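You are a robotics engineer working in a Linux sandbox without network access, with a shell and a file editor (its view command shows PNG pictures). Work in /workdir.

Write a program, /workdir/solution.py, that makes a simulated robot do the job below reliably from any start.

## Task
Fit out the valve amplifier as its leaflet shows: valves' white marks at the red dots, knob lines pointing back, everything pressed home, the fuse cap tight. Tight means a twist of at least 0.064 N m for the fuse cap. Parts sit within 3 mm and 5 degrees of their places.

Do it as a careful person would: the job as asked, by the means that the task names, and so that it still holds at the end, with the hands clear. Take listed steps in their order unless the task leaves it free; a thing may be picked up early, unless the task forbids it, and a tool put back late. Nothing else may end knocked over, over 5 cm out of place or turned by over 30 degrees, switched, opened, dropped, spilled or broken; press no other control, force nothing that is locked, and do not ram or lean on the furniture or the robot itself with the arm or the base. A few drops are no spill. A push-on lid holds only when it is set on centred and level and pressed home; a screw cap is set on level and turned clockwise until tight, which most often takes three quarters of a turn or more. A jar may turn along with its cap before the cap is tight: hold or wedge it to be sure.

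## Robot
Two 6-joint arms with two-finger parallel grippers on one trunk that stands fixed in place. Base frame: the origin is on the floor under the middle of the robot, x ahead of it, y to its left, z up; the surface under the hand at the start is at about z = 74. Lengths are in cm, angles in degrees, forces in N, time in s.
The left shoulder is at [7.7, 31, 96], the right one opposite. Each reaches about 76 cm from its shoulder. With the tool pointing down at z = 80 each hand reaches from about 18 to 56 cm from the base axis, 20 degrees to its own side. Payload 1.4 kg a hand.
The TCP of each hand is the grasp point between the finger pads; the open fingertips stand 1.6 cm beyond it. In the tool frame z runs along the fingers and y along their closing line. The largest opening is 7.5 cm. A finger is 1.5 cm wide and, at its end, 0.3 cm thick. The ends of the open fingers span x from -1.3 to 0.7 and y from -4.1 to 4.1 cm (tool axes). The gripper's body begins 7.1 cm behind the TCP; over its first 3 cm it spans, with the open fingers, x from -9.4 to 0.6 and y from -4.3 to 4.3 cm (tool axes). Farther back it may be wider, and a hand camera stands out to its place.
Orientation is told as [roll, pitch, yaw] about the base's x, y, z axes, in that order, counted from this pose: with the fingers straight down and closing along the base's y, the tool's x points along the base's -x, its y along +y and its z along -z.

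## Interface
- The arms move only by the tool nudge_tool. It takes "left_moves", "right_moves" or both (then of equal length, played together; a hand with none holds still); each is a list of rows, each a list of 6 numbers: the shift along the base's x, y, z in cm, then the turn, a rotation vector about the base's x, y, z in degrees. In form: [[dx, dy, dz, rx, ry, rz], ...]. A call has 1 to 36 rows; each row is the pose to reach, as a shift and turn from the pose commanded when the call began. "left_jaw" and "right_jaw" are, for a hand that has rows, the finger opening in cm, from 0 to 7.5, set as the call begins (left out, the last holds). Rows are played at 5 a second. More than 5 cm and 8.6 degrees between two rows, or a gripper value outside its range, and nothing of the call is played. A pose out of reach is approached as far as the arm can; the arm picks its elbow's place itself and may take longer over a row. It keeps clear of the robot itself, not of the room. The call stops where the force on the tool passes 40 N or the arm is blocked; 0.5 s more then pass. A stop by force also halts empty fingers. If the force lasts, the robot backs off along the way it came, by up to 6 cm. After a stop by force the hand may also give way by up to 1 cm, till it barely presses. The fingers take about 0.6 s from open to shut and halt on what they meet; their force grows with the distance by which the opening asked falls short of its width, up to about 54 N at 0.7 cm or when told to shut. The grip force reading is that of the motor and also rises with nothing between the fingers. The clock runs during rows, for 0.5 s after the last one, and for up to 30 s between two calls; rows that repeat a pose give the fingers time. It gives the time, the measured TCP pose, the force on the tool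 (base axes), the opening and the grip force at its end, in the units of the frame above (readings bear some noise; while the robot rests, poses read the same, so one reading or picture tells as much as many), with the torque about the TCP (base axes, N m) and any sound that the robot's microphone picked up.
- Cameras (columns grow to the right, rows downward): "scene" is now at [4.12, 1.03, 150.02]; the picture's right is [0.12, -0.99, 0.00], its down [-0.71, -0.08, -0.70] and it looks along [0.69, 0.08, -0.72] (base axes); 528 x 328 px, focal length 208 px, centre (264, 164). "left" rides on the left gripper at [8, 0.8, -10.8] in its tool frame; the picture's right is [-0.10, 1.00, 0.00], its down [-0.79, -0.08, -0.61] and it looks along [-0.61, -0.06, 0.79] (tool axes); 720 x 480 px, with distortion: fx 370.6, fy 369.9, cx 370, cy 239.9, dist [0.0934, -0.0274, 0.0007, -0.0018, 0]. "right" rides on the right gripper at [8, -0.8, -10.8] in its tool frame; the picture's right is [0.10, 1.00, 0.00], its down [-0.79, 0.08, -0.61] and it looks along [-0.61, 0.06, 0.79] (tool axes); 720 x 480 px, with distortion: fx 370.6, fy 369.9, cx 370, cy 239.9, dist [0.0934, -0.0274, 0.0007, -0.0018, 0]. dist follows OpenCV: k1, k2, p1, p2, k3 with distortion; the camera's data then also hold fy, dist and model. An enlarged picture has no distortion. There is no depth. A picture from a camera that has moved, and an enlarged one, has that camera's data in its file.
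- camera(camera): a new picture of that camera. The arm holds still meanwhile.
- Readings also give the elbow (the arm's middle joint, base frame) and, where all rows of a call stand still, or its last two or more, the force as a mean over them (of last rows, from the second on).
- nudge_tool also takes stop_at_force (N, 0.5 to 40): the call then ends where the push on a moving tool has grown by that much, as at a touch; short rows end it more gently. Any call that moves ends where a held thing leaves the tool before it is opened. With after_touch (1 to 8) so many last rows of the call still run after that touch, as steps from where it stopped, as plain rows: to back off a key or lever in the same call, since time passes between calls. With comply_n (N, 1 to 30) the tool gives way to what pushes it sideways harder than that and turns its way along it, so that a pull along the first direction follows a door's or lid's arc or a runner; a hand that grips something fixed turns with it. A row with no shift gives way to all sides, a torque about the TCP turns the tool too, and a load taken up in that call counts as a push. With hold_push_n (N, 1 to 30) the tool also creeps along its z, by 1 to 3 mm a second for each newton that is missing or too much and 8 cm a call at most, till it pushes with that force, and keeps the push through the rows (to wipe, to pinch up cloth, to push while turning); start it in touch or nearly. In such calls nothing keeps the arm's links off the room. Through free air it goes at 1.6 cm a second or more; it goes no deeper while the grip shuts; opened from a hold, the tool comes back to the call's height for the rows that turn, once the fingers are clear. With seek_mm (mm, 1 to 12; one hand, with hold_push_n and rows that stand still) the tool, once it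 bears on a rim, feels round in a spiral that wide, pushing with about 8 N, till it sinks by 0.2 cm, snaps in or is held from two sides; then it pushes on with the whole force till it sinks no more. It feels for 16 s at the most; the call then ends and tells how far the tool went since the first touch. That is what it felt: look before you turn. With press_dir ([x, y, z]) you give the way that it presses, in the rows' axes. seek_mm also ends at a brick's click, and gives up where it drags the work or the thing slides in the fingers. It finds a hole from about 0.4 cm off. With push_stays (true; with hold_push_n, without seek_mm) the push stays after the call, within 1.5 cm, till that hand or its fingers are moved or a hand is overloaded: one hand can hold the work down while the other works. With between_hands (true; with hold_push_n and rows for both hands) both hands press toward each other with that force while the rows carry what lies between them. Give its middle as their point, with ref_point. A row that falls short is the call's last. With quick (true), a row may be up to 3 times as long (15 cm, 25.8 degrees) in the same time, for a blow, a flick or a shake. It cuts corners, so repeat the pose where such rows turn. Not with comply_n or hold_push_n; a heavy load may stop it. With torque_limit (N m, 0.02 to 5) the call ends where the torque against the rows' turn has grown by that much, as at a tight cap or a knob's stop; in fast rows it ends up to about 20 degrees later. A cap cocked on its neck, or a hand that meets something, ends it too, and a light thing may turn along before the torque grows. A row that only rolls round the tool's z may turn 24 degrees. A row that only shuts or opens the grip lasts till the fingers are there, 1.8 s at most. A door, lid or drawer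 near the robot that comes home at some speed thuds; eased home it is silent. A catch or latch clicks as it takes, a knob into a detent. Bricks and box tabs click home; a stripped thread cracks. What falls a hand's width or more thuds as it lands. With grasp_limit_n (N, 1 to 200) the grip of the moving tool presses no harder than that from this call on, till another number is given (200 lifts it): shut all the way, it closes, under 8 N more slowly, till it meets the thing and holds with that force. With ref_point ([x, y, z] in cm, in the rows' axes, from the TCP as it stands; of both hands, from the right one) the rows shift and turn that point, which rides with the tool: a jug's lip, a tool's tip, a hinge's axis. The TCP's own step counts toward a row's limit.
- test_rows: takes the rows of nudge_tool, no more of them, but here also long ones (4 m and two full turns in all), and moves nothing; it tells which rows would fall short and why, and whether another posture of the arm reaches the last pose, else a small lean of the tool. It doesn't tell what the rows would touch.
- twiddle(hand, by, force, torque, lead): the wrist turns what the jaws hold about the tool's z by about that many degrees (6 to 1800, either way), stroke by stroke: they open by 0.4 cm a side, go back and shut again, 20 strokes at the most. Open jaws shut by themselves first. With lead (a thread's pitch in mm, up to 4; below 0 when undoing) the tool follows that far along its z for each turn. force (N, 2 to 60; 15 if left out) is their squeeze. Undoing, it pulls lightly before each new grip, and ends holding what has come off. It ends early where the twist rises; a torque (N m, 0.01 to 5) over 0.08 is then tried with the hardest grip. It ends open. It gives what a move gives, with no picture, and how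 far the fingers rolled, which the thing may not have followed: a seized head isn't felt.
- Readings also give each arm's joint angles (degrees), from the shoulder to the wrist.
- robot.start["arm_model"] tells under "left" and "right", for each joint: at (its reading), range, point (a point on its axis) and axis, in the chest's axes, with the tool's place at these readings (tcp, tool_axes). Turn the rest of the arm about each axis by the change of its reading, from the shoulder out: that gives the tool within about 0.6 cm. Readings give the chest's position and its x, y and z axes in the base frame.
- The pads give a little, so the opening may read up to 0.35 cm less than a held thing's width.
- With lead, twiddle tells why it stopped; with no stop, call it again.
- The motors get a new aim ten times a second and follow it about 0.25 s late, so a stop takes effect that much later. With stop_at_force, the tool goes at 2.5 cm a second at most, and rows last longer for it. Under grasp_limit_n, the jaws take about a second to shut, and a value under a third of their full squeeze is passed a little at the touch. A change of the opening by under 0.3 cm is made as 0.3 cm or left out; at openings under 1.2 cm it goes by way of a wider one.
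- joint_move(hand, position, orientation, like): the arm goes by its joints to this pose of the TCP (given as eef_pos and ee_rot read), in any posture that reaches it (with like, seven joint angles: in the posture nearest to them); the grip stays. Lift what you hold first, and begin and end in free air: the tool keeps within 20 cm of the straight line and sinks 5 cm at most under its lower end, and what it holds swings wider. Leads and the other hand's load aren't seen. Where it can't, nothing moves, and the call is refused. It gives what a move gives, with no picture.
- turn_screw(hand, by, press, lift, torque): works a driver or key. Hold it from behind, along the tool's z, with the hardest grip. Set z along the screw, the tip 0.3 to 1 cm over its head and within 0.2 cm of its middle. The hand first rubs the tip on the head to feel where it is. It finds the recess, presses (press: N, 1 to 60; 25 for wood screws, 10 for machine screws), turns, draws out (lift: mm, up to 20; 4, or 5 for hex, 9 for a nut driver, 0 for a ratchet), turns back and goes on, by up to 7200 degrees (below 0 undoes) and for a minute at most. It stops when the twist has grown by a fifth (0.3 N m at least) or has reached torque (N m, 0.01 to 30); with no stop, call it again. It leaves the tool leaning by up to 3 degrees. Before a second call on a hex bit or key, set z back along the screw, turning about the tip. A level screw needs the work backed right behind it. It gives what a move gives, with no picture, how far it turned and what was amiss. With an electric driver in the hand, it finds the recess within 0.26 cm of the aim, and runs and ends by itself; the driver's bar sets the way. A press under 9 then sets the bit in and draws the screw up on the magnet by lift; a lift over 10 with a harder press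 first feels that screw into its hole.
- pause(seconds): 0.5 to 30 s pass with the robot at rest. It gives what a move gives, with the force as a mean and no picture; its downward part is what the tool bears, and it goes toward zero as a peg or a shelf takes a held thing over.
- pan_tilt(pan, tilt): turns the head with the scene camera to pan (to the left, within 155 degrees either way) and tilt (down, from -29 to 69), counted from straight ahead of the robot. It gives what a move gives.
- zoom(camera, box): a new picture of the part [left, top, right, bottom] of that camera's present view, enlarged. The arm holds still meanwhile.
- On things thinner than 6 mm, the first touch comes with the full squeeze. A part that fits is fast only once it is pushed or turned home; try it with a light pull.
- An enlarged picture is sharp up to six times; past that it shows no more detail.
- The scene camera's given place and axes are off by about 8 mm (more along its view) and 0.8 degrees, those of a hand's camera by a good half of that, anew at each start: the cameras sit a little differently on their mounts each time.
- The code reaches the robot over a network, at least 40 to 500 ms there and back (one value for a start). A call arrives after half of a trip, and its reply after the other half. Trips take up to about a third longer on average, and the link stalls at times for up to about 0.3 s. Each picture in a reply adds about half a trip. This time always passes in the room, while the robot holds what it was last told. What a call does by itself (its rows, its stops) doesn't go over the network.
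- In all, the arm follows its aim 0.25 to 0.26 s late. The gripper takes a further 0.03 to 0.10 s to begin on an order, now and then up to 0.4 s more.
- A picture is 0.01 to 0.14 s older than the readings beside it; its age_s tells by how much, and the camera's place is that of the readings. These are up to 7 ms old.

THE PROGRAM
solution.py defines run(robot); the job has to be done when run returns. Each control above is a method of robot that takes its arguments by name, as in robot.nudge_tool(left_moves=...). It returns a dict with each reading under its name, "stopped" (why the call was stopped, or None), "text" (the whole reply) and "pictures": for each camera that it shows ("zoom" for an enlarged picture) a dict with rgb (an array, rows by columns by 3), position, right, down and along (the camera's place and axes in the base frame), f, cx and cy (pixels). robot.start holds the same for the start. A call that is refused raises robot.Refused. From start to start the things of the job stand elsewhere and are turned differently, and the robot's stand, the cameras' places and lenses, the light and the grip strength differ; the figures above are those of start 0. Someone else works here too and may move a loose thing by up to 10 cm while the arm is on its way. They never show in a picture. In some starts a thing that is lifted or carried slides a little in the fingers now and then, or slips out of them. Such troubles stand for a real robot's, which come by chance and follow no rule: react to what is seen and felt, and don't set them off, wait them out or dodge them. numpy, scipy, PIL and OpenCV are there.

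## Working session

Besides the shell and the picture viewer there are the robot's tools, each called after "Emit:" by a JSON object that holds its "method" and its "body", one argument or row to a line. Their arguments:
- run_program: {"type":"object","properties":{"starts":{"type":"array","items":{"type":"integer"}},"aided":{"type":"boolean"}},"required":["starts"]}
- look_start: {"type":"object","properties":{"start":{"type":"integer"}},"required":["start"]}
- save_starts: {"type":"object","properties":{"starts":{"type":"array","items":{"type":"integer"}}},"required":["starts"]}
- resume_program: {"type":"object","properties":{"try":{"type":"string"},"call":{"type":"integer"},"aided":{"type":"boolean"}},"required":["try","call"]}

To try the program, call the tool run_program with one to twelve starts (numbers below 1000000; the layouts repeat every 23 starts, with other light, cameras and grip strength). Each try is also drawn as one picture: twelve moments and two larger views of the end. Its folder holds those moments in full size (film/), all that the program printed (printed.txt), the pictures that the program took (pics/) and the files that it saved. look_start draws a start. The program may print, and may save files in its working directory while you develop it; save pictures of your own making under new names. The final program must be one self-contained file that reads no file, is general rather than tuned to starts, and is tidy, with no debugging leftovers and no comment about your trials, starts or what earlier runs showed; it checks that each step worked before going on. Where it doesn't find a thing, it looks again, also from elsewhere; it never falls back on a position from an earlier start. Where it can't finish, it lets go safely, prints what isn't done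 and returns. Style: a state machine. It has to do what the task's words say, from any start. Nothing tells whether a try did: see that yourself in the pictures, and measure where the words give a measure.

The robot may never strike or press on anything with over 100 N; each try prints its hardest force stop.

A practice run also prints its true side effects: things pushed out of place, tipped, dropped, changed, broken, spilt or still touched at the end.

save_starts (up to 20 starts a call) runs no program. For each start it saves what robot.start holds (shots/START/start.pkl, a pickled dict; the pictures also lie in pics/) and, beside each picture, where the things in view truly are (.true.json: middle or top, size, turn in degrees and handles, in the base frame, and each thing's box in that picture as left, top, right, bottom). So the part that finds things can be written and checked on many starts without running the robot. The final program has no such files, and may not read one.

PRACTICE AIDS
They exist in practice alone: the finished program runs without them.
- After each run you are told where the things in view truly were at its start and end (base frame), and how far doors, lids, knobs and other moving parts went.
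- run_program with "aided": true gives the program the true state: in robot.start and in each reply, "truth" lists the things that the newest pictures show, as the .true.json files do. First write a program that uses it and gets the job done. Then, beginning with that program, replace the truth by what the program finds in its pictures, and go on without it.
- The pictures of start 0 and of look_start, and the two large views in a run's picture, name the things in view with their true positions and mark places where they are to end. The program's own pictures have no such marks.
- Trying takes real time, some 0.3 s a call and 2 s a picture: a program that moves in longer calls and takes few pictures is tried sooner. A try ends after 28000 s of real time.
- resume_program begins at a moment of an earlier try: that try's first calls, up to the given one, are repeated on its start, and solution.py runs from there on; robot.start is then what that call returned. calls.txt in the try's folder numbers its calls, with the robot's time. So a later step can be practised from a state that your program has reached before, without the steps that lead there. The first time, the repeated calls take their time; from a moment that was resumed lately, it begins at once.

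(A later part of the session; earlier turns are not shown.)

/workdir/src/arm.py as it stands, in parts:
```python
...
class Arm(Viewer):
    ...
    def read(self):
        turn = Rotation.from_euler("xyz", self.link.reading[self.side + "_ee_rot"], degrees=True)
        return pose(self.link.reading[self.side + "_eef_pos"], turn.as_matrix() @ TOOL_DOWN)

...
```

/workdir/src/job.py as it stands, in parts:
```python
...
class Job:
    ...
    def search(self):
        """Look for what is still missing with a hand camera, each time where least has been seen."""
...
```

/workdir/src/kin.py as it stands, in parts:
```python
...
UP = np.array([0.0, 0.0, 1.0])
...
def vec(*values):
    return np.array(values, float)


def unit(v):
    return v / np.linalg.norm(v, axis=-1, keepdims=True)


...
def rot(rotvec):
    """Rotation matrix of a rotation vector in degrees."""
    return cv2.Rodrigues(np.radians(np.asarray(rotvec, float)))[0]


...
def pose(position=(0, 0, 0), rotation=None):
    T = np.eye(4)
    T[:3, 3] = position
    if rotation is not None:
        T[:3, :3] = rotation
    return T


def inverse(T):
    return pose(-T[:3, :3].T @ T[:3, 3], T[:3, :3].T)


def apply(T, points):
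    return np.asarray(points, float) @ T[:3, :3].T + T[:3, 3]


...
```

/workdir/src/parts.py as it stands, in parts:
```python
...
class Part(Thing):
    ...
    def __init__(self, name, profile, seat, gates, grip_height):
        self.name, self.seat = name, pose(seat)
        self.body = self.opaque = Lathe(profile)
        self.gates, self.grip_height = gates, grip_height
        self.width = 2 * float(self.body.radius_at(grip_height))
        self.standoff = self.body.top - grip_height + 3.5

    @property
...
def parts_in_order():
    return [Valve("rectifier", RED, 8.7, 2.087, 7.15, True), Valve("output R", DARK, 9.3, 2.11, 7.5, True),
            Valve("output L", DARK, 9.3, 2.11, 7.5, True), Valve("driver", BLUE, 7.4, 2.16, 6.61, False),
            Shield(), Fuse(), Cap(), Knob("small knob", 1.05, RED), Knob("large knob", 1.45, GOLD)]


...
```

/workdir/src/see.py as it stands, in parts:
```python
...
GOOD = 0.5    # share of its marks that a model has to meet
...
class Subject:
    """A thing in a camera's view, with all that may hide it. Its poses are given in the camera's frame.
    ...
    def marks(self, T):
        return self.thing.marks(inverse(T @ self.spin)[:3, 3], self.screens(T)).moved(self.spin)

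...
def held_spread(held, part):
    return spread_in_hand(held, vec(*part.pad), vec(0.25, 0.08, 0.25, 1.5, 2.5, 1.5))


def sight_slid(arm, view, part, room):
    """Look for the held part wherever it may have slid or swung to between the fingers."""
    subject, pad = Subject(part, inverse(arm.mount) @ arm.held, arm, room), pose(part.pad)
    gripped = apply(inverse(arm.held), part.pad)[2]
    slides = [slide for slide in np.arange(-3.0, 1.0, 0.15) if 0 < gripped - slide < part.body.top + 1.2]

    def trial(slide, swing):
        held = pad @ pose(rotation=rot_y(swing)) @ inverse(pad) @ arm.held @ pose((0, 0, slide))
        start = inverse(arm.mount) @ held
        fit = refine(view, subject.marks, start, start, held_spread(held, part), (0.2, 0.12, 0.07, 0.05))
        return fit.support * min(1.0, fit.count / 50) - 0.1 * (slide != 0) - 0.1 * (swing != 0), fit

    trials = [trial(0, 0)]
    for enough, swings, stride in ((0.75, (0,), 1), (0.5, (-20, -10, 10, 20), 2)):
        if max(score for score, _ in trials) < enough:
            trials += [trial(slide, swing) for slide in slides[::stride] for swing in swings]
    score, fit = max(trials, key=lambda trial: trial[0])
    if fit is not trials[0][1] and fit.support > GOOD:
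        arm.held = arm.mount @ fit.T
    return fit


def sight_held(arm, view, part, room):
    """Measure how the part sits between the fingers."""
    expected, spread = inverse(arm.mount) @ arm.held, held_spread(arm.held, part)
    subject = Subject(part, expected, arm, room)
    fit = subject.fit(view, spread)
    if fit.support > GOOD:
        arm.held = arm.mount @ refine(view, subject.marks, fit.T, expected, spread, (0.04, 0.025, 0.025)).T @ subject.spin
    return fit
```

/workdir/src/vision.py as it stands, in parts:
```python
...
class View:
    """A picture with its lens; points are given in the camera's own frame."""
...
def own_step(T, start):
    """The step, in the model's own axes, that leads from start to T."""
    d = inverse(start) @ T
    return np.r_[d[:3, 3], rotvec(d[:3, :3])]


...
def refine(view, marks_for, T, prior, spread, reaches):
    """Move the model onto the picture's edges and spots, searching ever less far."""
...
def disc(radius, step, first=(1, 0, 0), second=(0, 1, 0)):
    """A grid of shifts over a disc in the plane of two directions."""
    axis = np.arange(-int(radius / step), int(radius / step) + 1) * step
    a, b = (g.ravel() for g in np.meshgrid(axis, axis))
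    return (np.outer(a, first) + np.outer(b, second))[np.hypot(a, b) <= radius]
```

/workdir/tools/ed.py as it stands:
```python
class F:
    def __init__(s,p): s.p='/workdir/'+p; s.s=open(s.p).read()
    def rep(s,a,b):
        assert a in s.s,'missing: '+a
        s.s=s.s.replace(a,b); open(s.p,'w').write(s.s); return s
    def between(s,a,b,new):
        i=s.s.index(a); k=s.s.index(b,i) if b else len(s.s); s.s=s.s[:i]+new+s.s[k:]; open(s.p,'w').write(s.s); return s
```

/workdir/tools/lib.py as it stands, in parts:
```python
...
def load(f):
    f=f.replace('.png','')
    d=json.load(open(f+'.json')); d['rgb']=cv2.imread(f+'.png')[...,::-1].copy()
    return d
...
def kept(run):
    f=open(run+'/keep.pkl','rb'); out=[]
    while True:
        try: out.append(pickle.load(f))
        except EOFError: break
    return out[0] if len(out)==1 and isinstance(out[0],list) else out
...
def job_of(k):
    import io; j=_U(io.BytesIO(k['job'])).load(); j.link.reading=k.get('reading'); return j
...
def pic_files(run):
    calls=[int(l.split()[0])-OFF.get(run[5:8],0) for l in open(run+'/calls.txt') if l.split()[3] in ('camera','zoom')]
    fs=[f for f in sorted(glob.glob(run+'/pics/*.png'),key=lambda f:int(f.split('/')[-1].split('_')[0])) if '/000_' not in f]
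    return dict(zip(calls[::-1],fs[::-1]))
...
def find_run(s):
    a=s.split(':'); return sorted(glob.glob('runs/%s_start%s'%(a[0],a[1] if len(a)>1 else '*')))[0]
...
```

```bash
cd /workdir && python3 - <<'E'
exec(open('tools/ed.py').read())
F('src/see.py').between('def sight_slid','def sight_held','''def sight_slid(arm, view, part, room):
    """Look for the held part wherever it may have slid or swung to between the fingers."""
    expected, gripped = inverse(arm.mount) @ arm.held, apply(inverse(arm.held), part.pad)[2]
    subject, across = Subject(part, expected, arm, room), inverse(arm.held)[:3, 1]
    ahead = unit(np.cross(across, UP))
    turns = [pose(rotation=rot(roll * ahead + swing * across)) for roll in range(-12, 13, 2) for swing in range(-24, 25, 6)]

    def fitted(start):
        return refine(view, subject.marks, start, start, held_spread(arm.mount @ start, part), (0.2, 0.12, 0.07, 0.05))

    fits = [fitted(expected)]
    for slide in np.arange(-3.0, 0.7, 0.6):
        if fits[0].support < 0.8 and gripped - slide < part.body.top + 1.2:
            slid, pivot = expected @ pose((0, 0, slide)), pose((0, 0, min(gripped - slide, part.shoulder)))
            variants = [slid @ pivot @ turn @ inverse(pivot) for turn in turns]
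            fits += map(fitted, search(view, subject.marks(slid), slid, disc(0.45, 0.1, UP, ahead), variants, 0.1, 2))
    fit = max(fits, key=lambda fit: fit.support * min(1.0, fit.count / 50) + 0.08 * (fit is fits[0]))
    if fit is not fits[0] and fit.support > GOOD:
        arm.held = arm.mount @ fit.T
    return fit


''')
F('src/parts.py').rep('''        self.standoff = self.body.top - grip_height + 3.5
''','''        self.shoulder = self.body.z[self.body.r >= self.width / 2].max()    # the highest point that is as wide as this
        self.standoff = self.body.top - grip_height + 3.5
''')
E
cat > /tmp/a.py <<'E'
exec(open('/workdir/tools/lib.py').read())
P={p.name:p for p in parts_in_order()}; print([(p.name,p.shoulder) for p in P.values()])
for run,ns in (('038:70',(48,54)),('034:50',(73,96,41,253,316,362,479)),('034:57',(262,281,541,99,224)),('034:53',(64,88,121,163,305)),('034:46',(276,328,372,538,587)),('034:67',(56,173))):
    run=find_run(run); F=pic_files(run); K=kept(run)
    for k in K:
        if k['kind']!='held' or k['ns'][0] not in ns: continue
        j=job_of(k); arm=j.arms[k['side']=='right']; part=j.part; part.shoulder=P[part.name].shoulder; v=View(load(F[k['ns'][0]-1])); out=[]
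        h0=arm.held; t=time.time()
        for d,r in ((0,0),(0.68,5),(1.1,-7)):
            if d>part.body.top-part.grip_height+1: continue
            g=pose((0,0,part.grip_height))
            arm.held=h0@g@pose(rotation=rot(vec(r,r*0.7,0)))@inverse(g)@pose((0,0,d)); fit=sight_slid(arm,v,part,j.room); s=own_step(arm.mount@fit.T,h0)
            out.append('%.2f/%d %+.2f r%+.0f%+.0f'%(fit.support,fit.count,s[2],s[3],s[4]))
        print(run[-2:],k['ns'][0],k['name'],' | '.join(out),'%.1fs'%((time.time()-t)/len(out)))
E
python3 /tmp/a.py
```

```text
[('rectifier', np.float64(5.3679)), ('output R', np.float64(5.7381)), ('output L', np.float64(5.7381)), ('driver', np.float64(6.050000000000001)), ('shield', np.float64(9.6)), ('fuse', np.float64(3.2)), ('fuse cap', np.float64(2.2)), ('small knob', np.float64(1.76)), ('large knob', np.float64(1.76))]
70 48 rectifier 0.69/406 -1.50 r-9+1 | 0.44/389 -1.41 r-3-12 | 0.59/403 -1.41 r-8+1 1.9s
70 54 rectifier 0.66/418 -1.35 r-11+6 | 0.41/394 -1.35 r-6-1 | 0.55/416 -1.35 r-10+6 2.0s
50 41 rectifier 0.67/396 +0.09 r-1-1 | 0.67/396 +0.09 r-1-1 | 0.66/397 +0.10 r-1-1 2.0s
50 73 rectifier 0.65/353 +0.30 r-3-1 | 0.62/382 +0.28 r-2+0 | 0.67/386 +0.26 r-2-1 2.0s
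50 96 output R 0.66/412 +0.13 r+2+2 | 0.65/405 +0.09 r+2-1 | 0.71/407 +0.08 r+2+0 2.1s
50 253 shield 0.96/166 +0.02 r+0-0 | 0.96/166 +0.02 r+0-0 | 0.96/166 +0.02 r+0-0 1.1s
50 316 fuse 0.84/113 +0.02 r+0+0 | 0.84/113 +0.03 r+0-0 | 0.84/113 +0.04 r+1-0 0.8s
50 362 fuse cap 0.88/64 +0.02 r+0-0 | 0.81/63 -0.01 r-0+0 | 0.82/63 +0.04 r+0-1 0.8s
50 479 small knob 0.88/139 -0.02 r+0-1 | 0.88/139 -0.03 r+0-1 | 0.88/141 -0.02 r+0-1 0.9s
57 99 rectifier 0.66/375 +0.11 r+1-0 | 0.66/375 +0.14 r+1+1 | 0.67/376 +0.15 r+1+1 1.9s
57 224 driver 0.61/340 +0.04 r+0-1 | 0.66/336 -0.04 r-1+2 | 0.65/337 -0.03 r-0+2 1.9s
57 262 shield 0.84/182 -1.84 r-0-1 | 0.84/182 -1.83 r-0-1 | 0.65/180 -1.80 r-0-1 1.6s
57 281 shield 0.92/182 -1.98 r-0-0 | 0.92/181 -1.98 r-0-0 | 0.95/160 -1.98 r-0-0 1.6s
57 541 fuse 0.67/118 +0.05 r+1+1 | 0.65/106 +0.55 r+1-14 | 0.64/106 +0.31 r+1-12 1.1s
53 64 rectifier 0.58/358 +0.05 r-1-0 | 0.59/371 +0.09 r-1-1 | 0.54/384 +0.16 r+0-1 2.0s
53 88 output R 0.58/410 -0.01 r+0-0 | 0.59/410 -0.01 r+0-0 | 0.58/413 -0.07 r+1+2 1.9s
53 121 output R 0.59/381 -0.03 r-0-0 | 0.59/400 -0.05 r-0-1 | 0.53/416 -0.09 r+0+0 2.0s
53 163 output L 0.62/387 -0.00 r-0+0 | 0.58/405 -0.08 r-0+0 | 0.54/418 -0.09 r+0+1 2.1s
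53 305 fuse 0.75/120 +0.08 r+1+0 | 0.76/119 -0.01 r+2+1 | 0.75/118 -0.02 r+2+1 1.0s
46 276 shield 0.94/162 -0.02 r+0+0 | 0.94/162 -0.02 r+0+0 | 0.85/163 -0.03 r+0-1 1.1s
46 328 fuse 0.73/123 +0.13 r-0+0 | 0.73/124 +0.16 r-0-0 | 0.73/124 +0.15 r-0-0 1.0s
46 372 fuse cap 0.97/66 -0.03 r-0+0 | 0.97/66 -0.03 r-0+0 | 0.97/66 -0.03 r-0+0 0.7s
46 538 small knob 0.90/143 -0.04 r-0-1 | 0.90/142 -0.04 r-0-0 | 0.89/142 -0.03 r-0-1 0.8s
46 587 large knob 0.98/225 +0.05 r+0-0 | 0.98/224 +0.05 r+0-0 | 0.98/225 +0.05 r+0-0 0.9s
67 56 rectifier 0.71/387 +0.10 r+2+1 | 0.69/383 +0.05 r+2+1 | 0.72/384 +0.13 r+2+1 1.9s
67 173 output L 0.59/382 -0.15 r-0-0 | 0.65/383 -0.19 r+1-1 | 0.64/380 -0.16 r+1-1 1.9s
```

```bash
cd /workdir && ls && wc -l src/*.py && cat b.sh mk.sh
```

```text
__pycache__
b.sh
bak
exp
mk.sh
pics
runs
shots
solution.py
src
start0
tools
view
   307 src/arm.py
   148 src/find.py
   439 src/job.py
   153 src/kin.py
     2 src/main.py
    60 src/model.py
   247 src/parts.py
   265 src/plan.py
   146 src/see.py
   368 src/vision.py
  2135 total
#!/bin/bash
cd /workdir; ./mk.sh src/{kin,vision,model,parts,arm,plan,see,find,job}.py exp/{aid,dbg}.py "$@"
#!/bin/bash
# concatenate parts into solution.py
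cd /workdir
out=""
for f in "$@"; do cat $f; echo; echo; done > solution.py
python3 -m py_compile solution.py
```

```bash
cd /workdir && cat src/job.py
```

```text
# ----------------------------------------------------------------- the job

FLEX = 0.03    # cm that the readings sink for each newton of push, beyond what the hand truly does
HOVER = 0.5    # cm between a held part and the opening that it is aimed at
OUTWARD = (-0.04, -0.15, 0.05, -0.25, -0.08, 0.12)    # cm by which the tries at an opening are aimed away from the arm
THREAD, PITCH = 0.3, 0.15    # cm that the fuse cap sinks on its thread: in all, and in one turn
TIGHT = 0.13   # N m by which a tight cap's twist stands over that of a running one
PUSHES = (25.0, 31.0, 37.0, 37.0)    # N with which a part is pressed home
FOLDED = (0.0, 102.0, 78.0, 90.0, 0.0)    # joint angles of a parked arm, from the shoulder on
PATIENCE = 7   # setbacks with one part after which the job is given up


class Job:
    """The state machine: each state is a method that returns the next one."""

    def __init__(self, robot):
        self.link = Link(robot)
        self.head, self.arms = Head(self.link), [Arm(self.link, side) for side in ("left", "right")]
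        self.room = Room()
        self.oriented = set()
        self.coverage = self.part = self.arm = self.plan = self.origin = self.sweep = None
        self.gate = self.misses = self.setbacks = 0
        self.turned, self.twists = 0.0, []

    def run(self):
        state = self.prepare
        for _ in range(3000):
            try:
                state = state()
            except (Trouble, self.link.robot.Refused) as trouble:
                print(f"{self.part.name if self.part else 'at the outset'}: {trouble}")
                self.setbacks += 1
                state = self.recover if self.setbacks <= PATIENCE + 3 else None
            if state is None:
                break
        left = [part.name for part in self.room.parts if part.holder is not self.room.amplifier]
        print("Not fitted: " + ", ".join(left) if left else "All parts are fitted.")

    # ---- moves and looks that the states share

    def travel(self, arm, goal, jaw=None):
        skin = Gripper(max(arm.opening, jaw or 0)).skin()
        carried = self.part if arm.held is not None else None
        if carried is not None:
            skin = np.r_[skin, apply(arm.held, carried.skin())]
        route = plan_route(arm, goal, skin, self.room.solids(without=carried))
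        if route is None:
            raise Trouble("there is no free way")
        arm.glide(route, rest=1, jaw=jaw)

    def park(self, arm, work):
        """Fold the arm and swing it aside, away from the place of work."""
        heading = bearing(work[:3, 3] - arm.kinematics.foot) + (65 if arm.side == "left" else -65)
        goal = arm.belief.tool(np.r_[arm.kinematics.side * np.clip(heading, -120, 120), FOLDED])
        if np.linalg.norm(difference(goal, arm.tool)[:3]) > 6:
            self.travel(arm, goal)

    def overlook(self, work, zone):
        """The head's view of a zone round a place of work, with the arms out of the way."""
        for arm in self.arms:
            self.park(arm, work)
        self.head.face(work[:3, 3])
        return Outlook(self.head, self.head.close_up(apply(work, zone.corners()), 0.0), self.room)

    def take_up(self, arm):
        """Make this the working arm; on first use it looks at the amplifier to learn where its hand truly is."""
        self.arm, amplifier = arm, self.room.amplifier
        for each in self.arms:
            each.anchor()
        self.park(self.arms[arm is self.arms[0]], amplifier.place)
        seen = 2 * (arm in self.oriented)
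        for distance, lean, turn in ((34, 10, 0), (22, 25, 0), (28, 15, 30), (28, 15, -30)):
            if seen < 2:
                _, goal = plan_view(self.room, [arm], apply(amplifier.place, (-3, 0, PLATE)), distance, turn, lean)
                if goal is not None:
                    self.travel(arm, goal, jaw=7.5)
                    seen += sight(arm, arm.picture(), amplifier, self.room).support > GOOD
        if not seen:
            raise Trouble("the hand camera does not find the amplifier")
        self.oriented.add(arm)

    def go_and_view(self, arms, point, distance, turn, lean):
        """Bring one of the arms' cameras to where it sees a point; tell whether one can."""
        arm, goal = plan_view(self.room, arms, point, distance, turn, lean)
        if arm is not None:
            self.take_up(arm)
            self.travel(arm, goal, jaw=7.5)
        return arm is not None

    def glance(self):
        """A picture of the working hand; the amplifier in it, if any, tells where the hand is."""
        view = self.arm.picture()
        if in_sight(self.arm, self.room.amplifier, self.room) > 0.15:
            sight(self.arm, view, self.room.amplifier, self.room)
        return view

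    def grasp_pose(self, back=0.0):
        plan = self.plan
        return self.part.place @ self.part.hold(plan.pick_heading, plan.lean, back + SHALLOW * (plan.spot is not None))

    def seat_pose(self, height, turn=0.0):
        """The tool's pose that holds the part this high over its seat."""
        return self.room.seat(self.part) @ pose((0, 0, height), rot_z(turn)) @ inverse(self.arm.held)

    def offset(self):
        """Shift and turn of the held part from its seat."""
        return own_step(self.arm.tool @ self.arm.held, self.room.seat(self.part))

    def heading(self):
        """The hand's heading, counted from that of the part's seat."""
        return bearing((inverse(self.room.seat(self.part)) @ self.arm.tool)[:3, 1]) - 90

    def tip(self):
        """The lowest point of the held part, in the tool's frame."""
        return apply(self.arm.held, (0, 0, -self.part.hangs))

    def holding(self):
        """Whether the fingers are on the part, which may have slid to where it is thinner."""
        width = self.part.width
        return min(width - 0.45, 0.6 * width) < self.arm.opening < 2 * self.part.body.radius + 0.25

    def look_at_part(self):
        arm, part, guide, view = self.arm, self.part, self.part.guide, self.glance()
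        within = inverse(guide.place) @ part.place
        if in_sight(arm, guide, self.room) > 0.25 and sight(arm, view, guide, self.room).support < GOOD:
            raise Trouble("it is not where it was")
        part.place = guide.place @ within

    def look_at_held(self, view):
        """Find the part in the hand, and measure in an enlarged picture how it sits there."""
        arm, part = self.arm, self.part
        if not self.holding():
            raise Trouble("it is not in the hand")
        sight_slid(arm, view, part, self.room)
        part.place = arm.tool @ arm.held
        close_up = arm.close_up(apply(part.place, [(0, 0, -part.hangs), (0, 0, min(part.body.top, 3.2))]), 1.5)
        return sight_held(arm, close_up, part, self.room).support > GOOD

    def look_at_seat(self, closely):
        """Measure the amplifier and, when looking closely, the held part too."""
        arm, view = self.arm, self.arm.picture()
        self.part.place = arm.tool @ arm.held
        found = sight(arm, view, self.room.amplifier, self.room).support > GOOD
        return (not closely or self.look_at_held(view)) and found

    def height_under_load(self, force):
        """How high the held part is over its seat while the hand presses on it."""
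        arm, part = self.arm, self.part
        part.place = arm.tool @ arm.held
        fit = sight_bent(arm, arm.picture(), self.room, force)
        if fit.support < GOOD:
            return self.offset()[2] + FLEX * force
        return (inverse(arm.mount @ fit.T @ part.seat) @ arm.held)[2, 3]

    def let_go(self):
        """Open the fingers and take them up and off the part."""
        arm, part = self.arm, self.part
        part.place = arm.tool @ arm.held
        arm.grip(part.width + 0.8)
        arm.held = self.sweep = None
        arm.line(shifted(arm.tool, UP * (part.body.top - part.grip_height + 3.0)), step=0.8)

    # ---- states

    def prepare(self):
        for arm in self.arms:
            if not calibrate_mount(arm, arm.lens):
                calibrate_mount(arm, arm.picture())
        return self.find_amplifier

    def find_amplifier(self):
        amplifier, ahead = self.room.amplifier, self.link.reading["head pan, tilt"][0]
        wide, near = Box((-35, -55, 0), (35, 55, 0)), Box((-20, -25, 0), (20, 25, 0))
        for pan in (0, 25, -25, 60, -60, 0):
            work = pose(rotation=rot_z(ahead + pan)) @ pose((54, 0, TABLE))
            guesses = self.overlook(work, wide).guesses(amplifier, work, wide)
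            finding = self.overlook(guesses[0], near).find(amplifier, guesses[0], near) if guesses else None
            if finding is not None:
                self.room.place_amplifier(finding.place)
                self.head.error, self.head.doubt = inverse(self.head.lens.pose) @ finding.place @ inverse(finding.fit.T), 0.2
                return self.survey
        raise Trouble("the amplifier is not to be seen")

    def survey(self):
        """Look the table over with the head; what has left its place is looked for anew."""
        room, amplifier = self.room, self.room.amplifier
        outlook = self.overlook(amplifier.place, ZONE)
        finding = outlook.measure(amplifier, amplifier.place, outlook.close_up(amplifier, [amplifier.place]), 0.3)
        if finding.fit.support < GOOD:
            return self.find_amplifier
        if np.linalg.norm(difference(finding.place, amplifier.place) * (1, 1, 1, 0, 0, 0.25)) > 0.6:
            room.place_amplifier(finding.place)
        if self.arm is not None and self.arm.held is not None:
            return self.carry
        for thing in room.standing():
            if thing.place is not None and thing.likeness > 0.4 and outlook.likeness_in_place(thing) < 0.5 * thing.likeness:
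                room.forget(thing)
        outlook.look_for(room.missing())
        for thing in room.standing():
            thing.likeness = 0.0 if thing.place is None else outlook.likeness_in_place(thing)
        self.coverage = Coverage(room)
        self.coverage.note(outlook)
        return self.search

    def search(self):
        """Look for what is still missing with a hand camera, each time where least has been seen."""
        if not self.room.missing() or self.coverage.looks > 14:
            return self.choose
        if self.go_and_view(self.arms, self.coverage.next_spot(), 30, 0, 0):
            outlook = Outlook(self.arm, self.glance(), self.room)
            outlook.look_for(self.room.missing())
            self.coverage.note(outlook)
        return self.search

    def choose(self):
        """Take the leaflet's next part in hand, and settle the arm and the hold for it."""
        part = self.part = next(part for part in self.room.parts if part.holder is not self.room.amplifier)
        if part.place is None:
            raise Trouble("it is not to be found")
        if part.badge and not part.turn_seen:
            return self.inspect
        self.plan = Planner(self.room, self.arms, part).best()
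        if self.plan is None:
            raise Trouble("no hold reaches both the part and its seat")
        known = self.plan.arm in self.oriented
        self.take_up(self.plan.arm)
        return self.approach if known else self.choose

    def inspect(self):
        """Look at the part from one side after another until its stripe shows."""
        part = self.part
        ahead = own_step(part.place, self.room.amplifier.place)[5]
        for turn in (-35, 35, -70, 70, 0, -130, 130):
            if self.go_and_view(self.arms, apply(part.place, UP), 22, ahead + turn, 20):
                outlook = Outlook(self.arm, self.glance(), self.room)
                if part.holder is None:
                    outlook.look_for([part])
                else:
                    outlook.fill(part.holder)
                if part.turn_seen:
                    return self.choose
        raise Trouble("its stripe is not to be seen")

    def approach(self):
        arm, part, planned = self.arm, self.part, self.part.place
        self.travel(arm, self.grasp_pose(part.standoff + 3), jaw=part.width + SLACK)
        arm.belief.aim_at(part.guide)
        self.look_at_part()
        return self.choose if part.badge and abs(own_step(part.place, planned)[5]) > 10 else self.reach

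    def reach(self):
        arm = self.arm
        for back, step, within in ((0.6 * self.part.standoff, 0.8, 0.2), (0.0, 0.3, 0.1)):
            arm.line(self.grasp_pose(back), step=step)
            arm.settle(self.grasp_pose(back), self.part.pad, within)
            self.look_at_part()
        arm.settle(self.grasp_pose(), self.part.pad, 0.1)
        return self.grasp

    def grasp(self):
        arm, part = self.arm, self.part
        arm.grip(0, rows=8, grasp_limit_n=part.squeeze)
        if not -0.45 < arm.opening - part.width < 0.25:
            raise Trouble("the fingers did not close on it")
        arm.belief.aim_at(None)
        self.link.sounds.clear()
        self.origin = part.place @ pose(rotation=rot_z(self.plan.pick_heading - self.plan.seat_heading))
        arm.held = inverse(arm.tool) @ self.origin
        arm.held[1, 3] -= apply(arm.held, (0, 0, part.grip_height))[1]
        return self.lift

    def lift(self):
        arm, start = self.arm, self.arm.tool
        if self.plan.spot is not None:
            arm.line(start @ pose((0, 0, -7)), step=0.5)
            return self.set_aside
        arm.line(shifted(start, UP * (self.part.draw + 1.0)), step=0.3)
        arm.line(shifted(start, UP * 5.0))
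        return self.carry

    def set_aside(self):
        """Stand the held part on its plan's spot, or else back where it came from."""
        arm, part = self.arm, self.part
        spot = self.origin if self.plan.spot is None else self.plan.spot
        self.travel(arm, shifted(spot @ inverse(arm.held), UP * (part.draw + 3.0)))
        self.look_at_held(self.glance())
        hover = shifted(spot @ inverse(arm.held), (part.draw + HOVER) * arm.arc(self.tip()))
        arm.line(hover, step=0.6)
        arm.settle(hover, self.tip(), 0.1)
        arm.sink(self.tip(), part.draw + HOVER + 0.2)
        arm.relax()
        self.let_go()
        part.place, part.likeness = pose(np.r_[part.place[:2, 3], spot[2, 3]], rot_z(bearing(part.place[:3, 0]))), 0.0
        return self.survey if self.setbacks < PATIENCE else self.finish

    def carry(self):
        self.gate = self.misses = 0
        self.travel(self.arm, self.seat_pose(self.part.gates[0] + 3.0))
        self.look_at_seat(closely=True)
        return self.align

    def align(self):
        """Hover where the shoulder alone would lower the part into its next opening."""
        arm, part = self.arm, self.part
        gate, arc = part.gates[self.gate], arm.arc(self.tip())
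        aside = OUTWARD[self.misses] * unit((part.place[:3, 3] - arm.kinematics.foot) * (1, 1, 0))
        arm.line(shifted(self.seat_pose(gate), aside + (HOVER + 0.3) * arc), step=0.6)
        for look in range(5):
            arm.settle(shifted(self.seat_pose(gate), aside + HOVER * arc), self.tip(), 0.07, 3, arc)
            if self.look_at_seat(closely=look == 0):
                miss = apply(arm.tool, self.tip()) - apply(self.seat_pose(gate), self.tip()) - aside
                if np.linalg.norm(miss - miss[2] * arc) < part.leeway:
                    break
        return self.insert

    def insert(self):
        arm, part = self.arm, self.part
        gate = part.gates[self.gate]
        for depth in part.probes:
            arm.sink(self.tip(), self.offset()[2] - gate + depth)
            if self.offset()[2] < gate - 0.4:
                break
        if self.height_under_load(2.5 * depth) < gate - 0.2:
            self.gate += 1
            return self.align if self.gate < len(part.gates) else getattr(self, part.fastening)
        self.misses += 1
        if self.misses == len(OUTWARD):
            raise Trouble("the part does not go in")
        arm.sink(self.tip(), -1.0)
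        return self.align

    def press(self):
        """Press ever harder until the part snaps home, or has borne the hardest push on its seat."""
        for force in PUSHES:
            self.arm.bear(force, self.tip())
            self.arm.relax()
            if self.link.snapped():
                return self.release
        if self.look_at_seat(closely=True) and self.offset()[2] < 0.2:
            return self.release
        raise Trouble("it does not go home")

    def lower(self):
        """Take the fuse as far down its bore as the fingers can; it slides the rest of the way."""
        self.arm.line(self.seat_pose(0.55), step=0.25)
        if self.height_under_load(2.0) > 1.1:
            raise Trouble("the fuse sticks in its holder")
        self.arm.relax()
        return self.release

    def set_on(self):
        """Bring the cap down on the start of its thread."""
        self.arm.sink(self.tip(), self.offset()[2] + 0.5)
        if self.height_under_load(3.0) > THREAD + 0.2:
            raise Trouble("the cap does not reach its thread")
        self.turned, self.twists = 0.0, []
        self.sweep = plan_sweep(self.room, self.arm, self.part, self.plan)
        return self.screw

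    def screw(self):
        """One clockwise stroke. On a tight cap the fingers slip, and the twist stays high."""
        arm, seat = self.arm, self.room.seat(self.part)
        start, stroke = inverse(seat) @ arm.tool, self.heading() - self.sweep[0]
        path = [seat @ pose(rotation=rot_z(-turn)) @ start for turn in np.linspace(0, stroke, 2 + int(stroke / 4))[1:]]
        arm.follow(path, push=2.5, point=self.tip(), rest=2)
        self.turned += stroke
        self.twists.append(self.link.reading[arm.side + "_torque"][2])
        arm.relax()
        if len(self.twists) > 4 and min(self.twists[-2:]) > np.median(self.twists[:-2]) + TIGHT:
            return self.release
        if self.turned > 1300:
            raise Trouble("the cap does not get tight")
        return self.regrip

    def regrip(self):
        arm, part, seat = self.arm, self.part, self.room.seat(self.part)
        rise = max(THREAD - PITCH * self.turned / 360, 0.0) + 0.1
        arm.grip(part.width + 1.0)
        low, high = self.heading(), self.sweep[1]
        path = [seat @ pose((0, 0, rise)) @ part.hold(heading, self.plan.lean)
                for heading in np.linspace(low, high, 2 + int(abs(high - low) / 6))]
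        arm.follow(path[1:])
        sight(arm, arm.picture(), self.room.amplifier, self.room)
        arm.settle(path[-1], part.pad, 0.1, 3)
        arm.relax()
        arm.grip(0, rows=5, grasp_limit_n=part.squeeze)
        if not self.holding():
            raise Trouble("the fingers did not close on it")
        arm.held = inverse(arm.tool) @ seat @ pose((0, 0, rise - 0.1))
        return self.screw

    def release(self):
        self.let_go()
        return self.check

    def check(self):
        """See, from another side if need be, that the part has stayed on its seat."""
        arm, part, seat = self.arm, self.part, self.room.seat(self.part)
        part.place = seat
        for turn in (None, 0, 40, -40):
            if turn is None or self.go_and_view([arm], apply(seat, UP), 20, turn, 25):
                fit, off = sight_seated(arm, self.glance(), part, self.room)
                if self.link.snapped() or fit.support > GOOD and abs(off[2]) < 0.25:
                    part.holder, self.setbacks = self.room.amplifier, 0
                    return self.finish if part is self.room.parts[-1] else self.survey
        raise Trouble("it is not on its seat")

    def recover(self):
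        """Get clear after a setback; then try again, with the part still in hand or by looking for it anew."""
        arm, part, again = self.arm, self.part, self.setbacks < PATIENCE
        for each in self.arms:
            each.anchor()
            each.belief.aim_at(None)
        if self.sweep is not None:
            if again:
                return self.regrip
            self.let_go()
        elif arm is not None and arm.held is not None and self.holding():
            if self.link.snapped():
                return self.release
            if np.linalg.norm(self.offset()[:2]) < 2:
                arm.line(shifted(arm.tool, UP * max(part.gates[0] + 3.0 - self.offset()[2], 0.0)), step=0.4)
            return self.survey if self.plan.spot is None and again and self.setbacks % 3 else self.set_aside
        elif part is not None and part.holder is not self.room.amplifier:
            if arm is not None and part.place is not None and np.linalg.norm(arm.tool[:3, 3] - part.place[:3, 3]) < part.standoff + part.body.top:
                arm.grip(max(arm.opening, part.width + SLACK))
                arm.line(arm.tool @ pose((0, 0, -part.standoff)), step=0.8)
            if arm is not None:
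                arm.held = None
            self.room.forget(part)
        if not again:
            return self.finish
        return self.survey if self.room.amplifier.place is not None else self.find_amplifier

    def finish(self):
        """Take the hands clear."""
        if self.room.amplifier.place is not None:
            for arm in self.arms:
                self.park(arm, self.room.amplifier.place)
```

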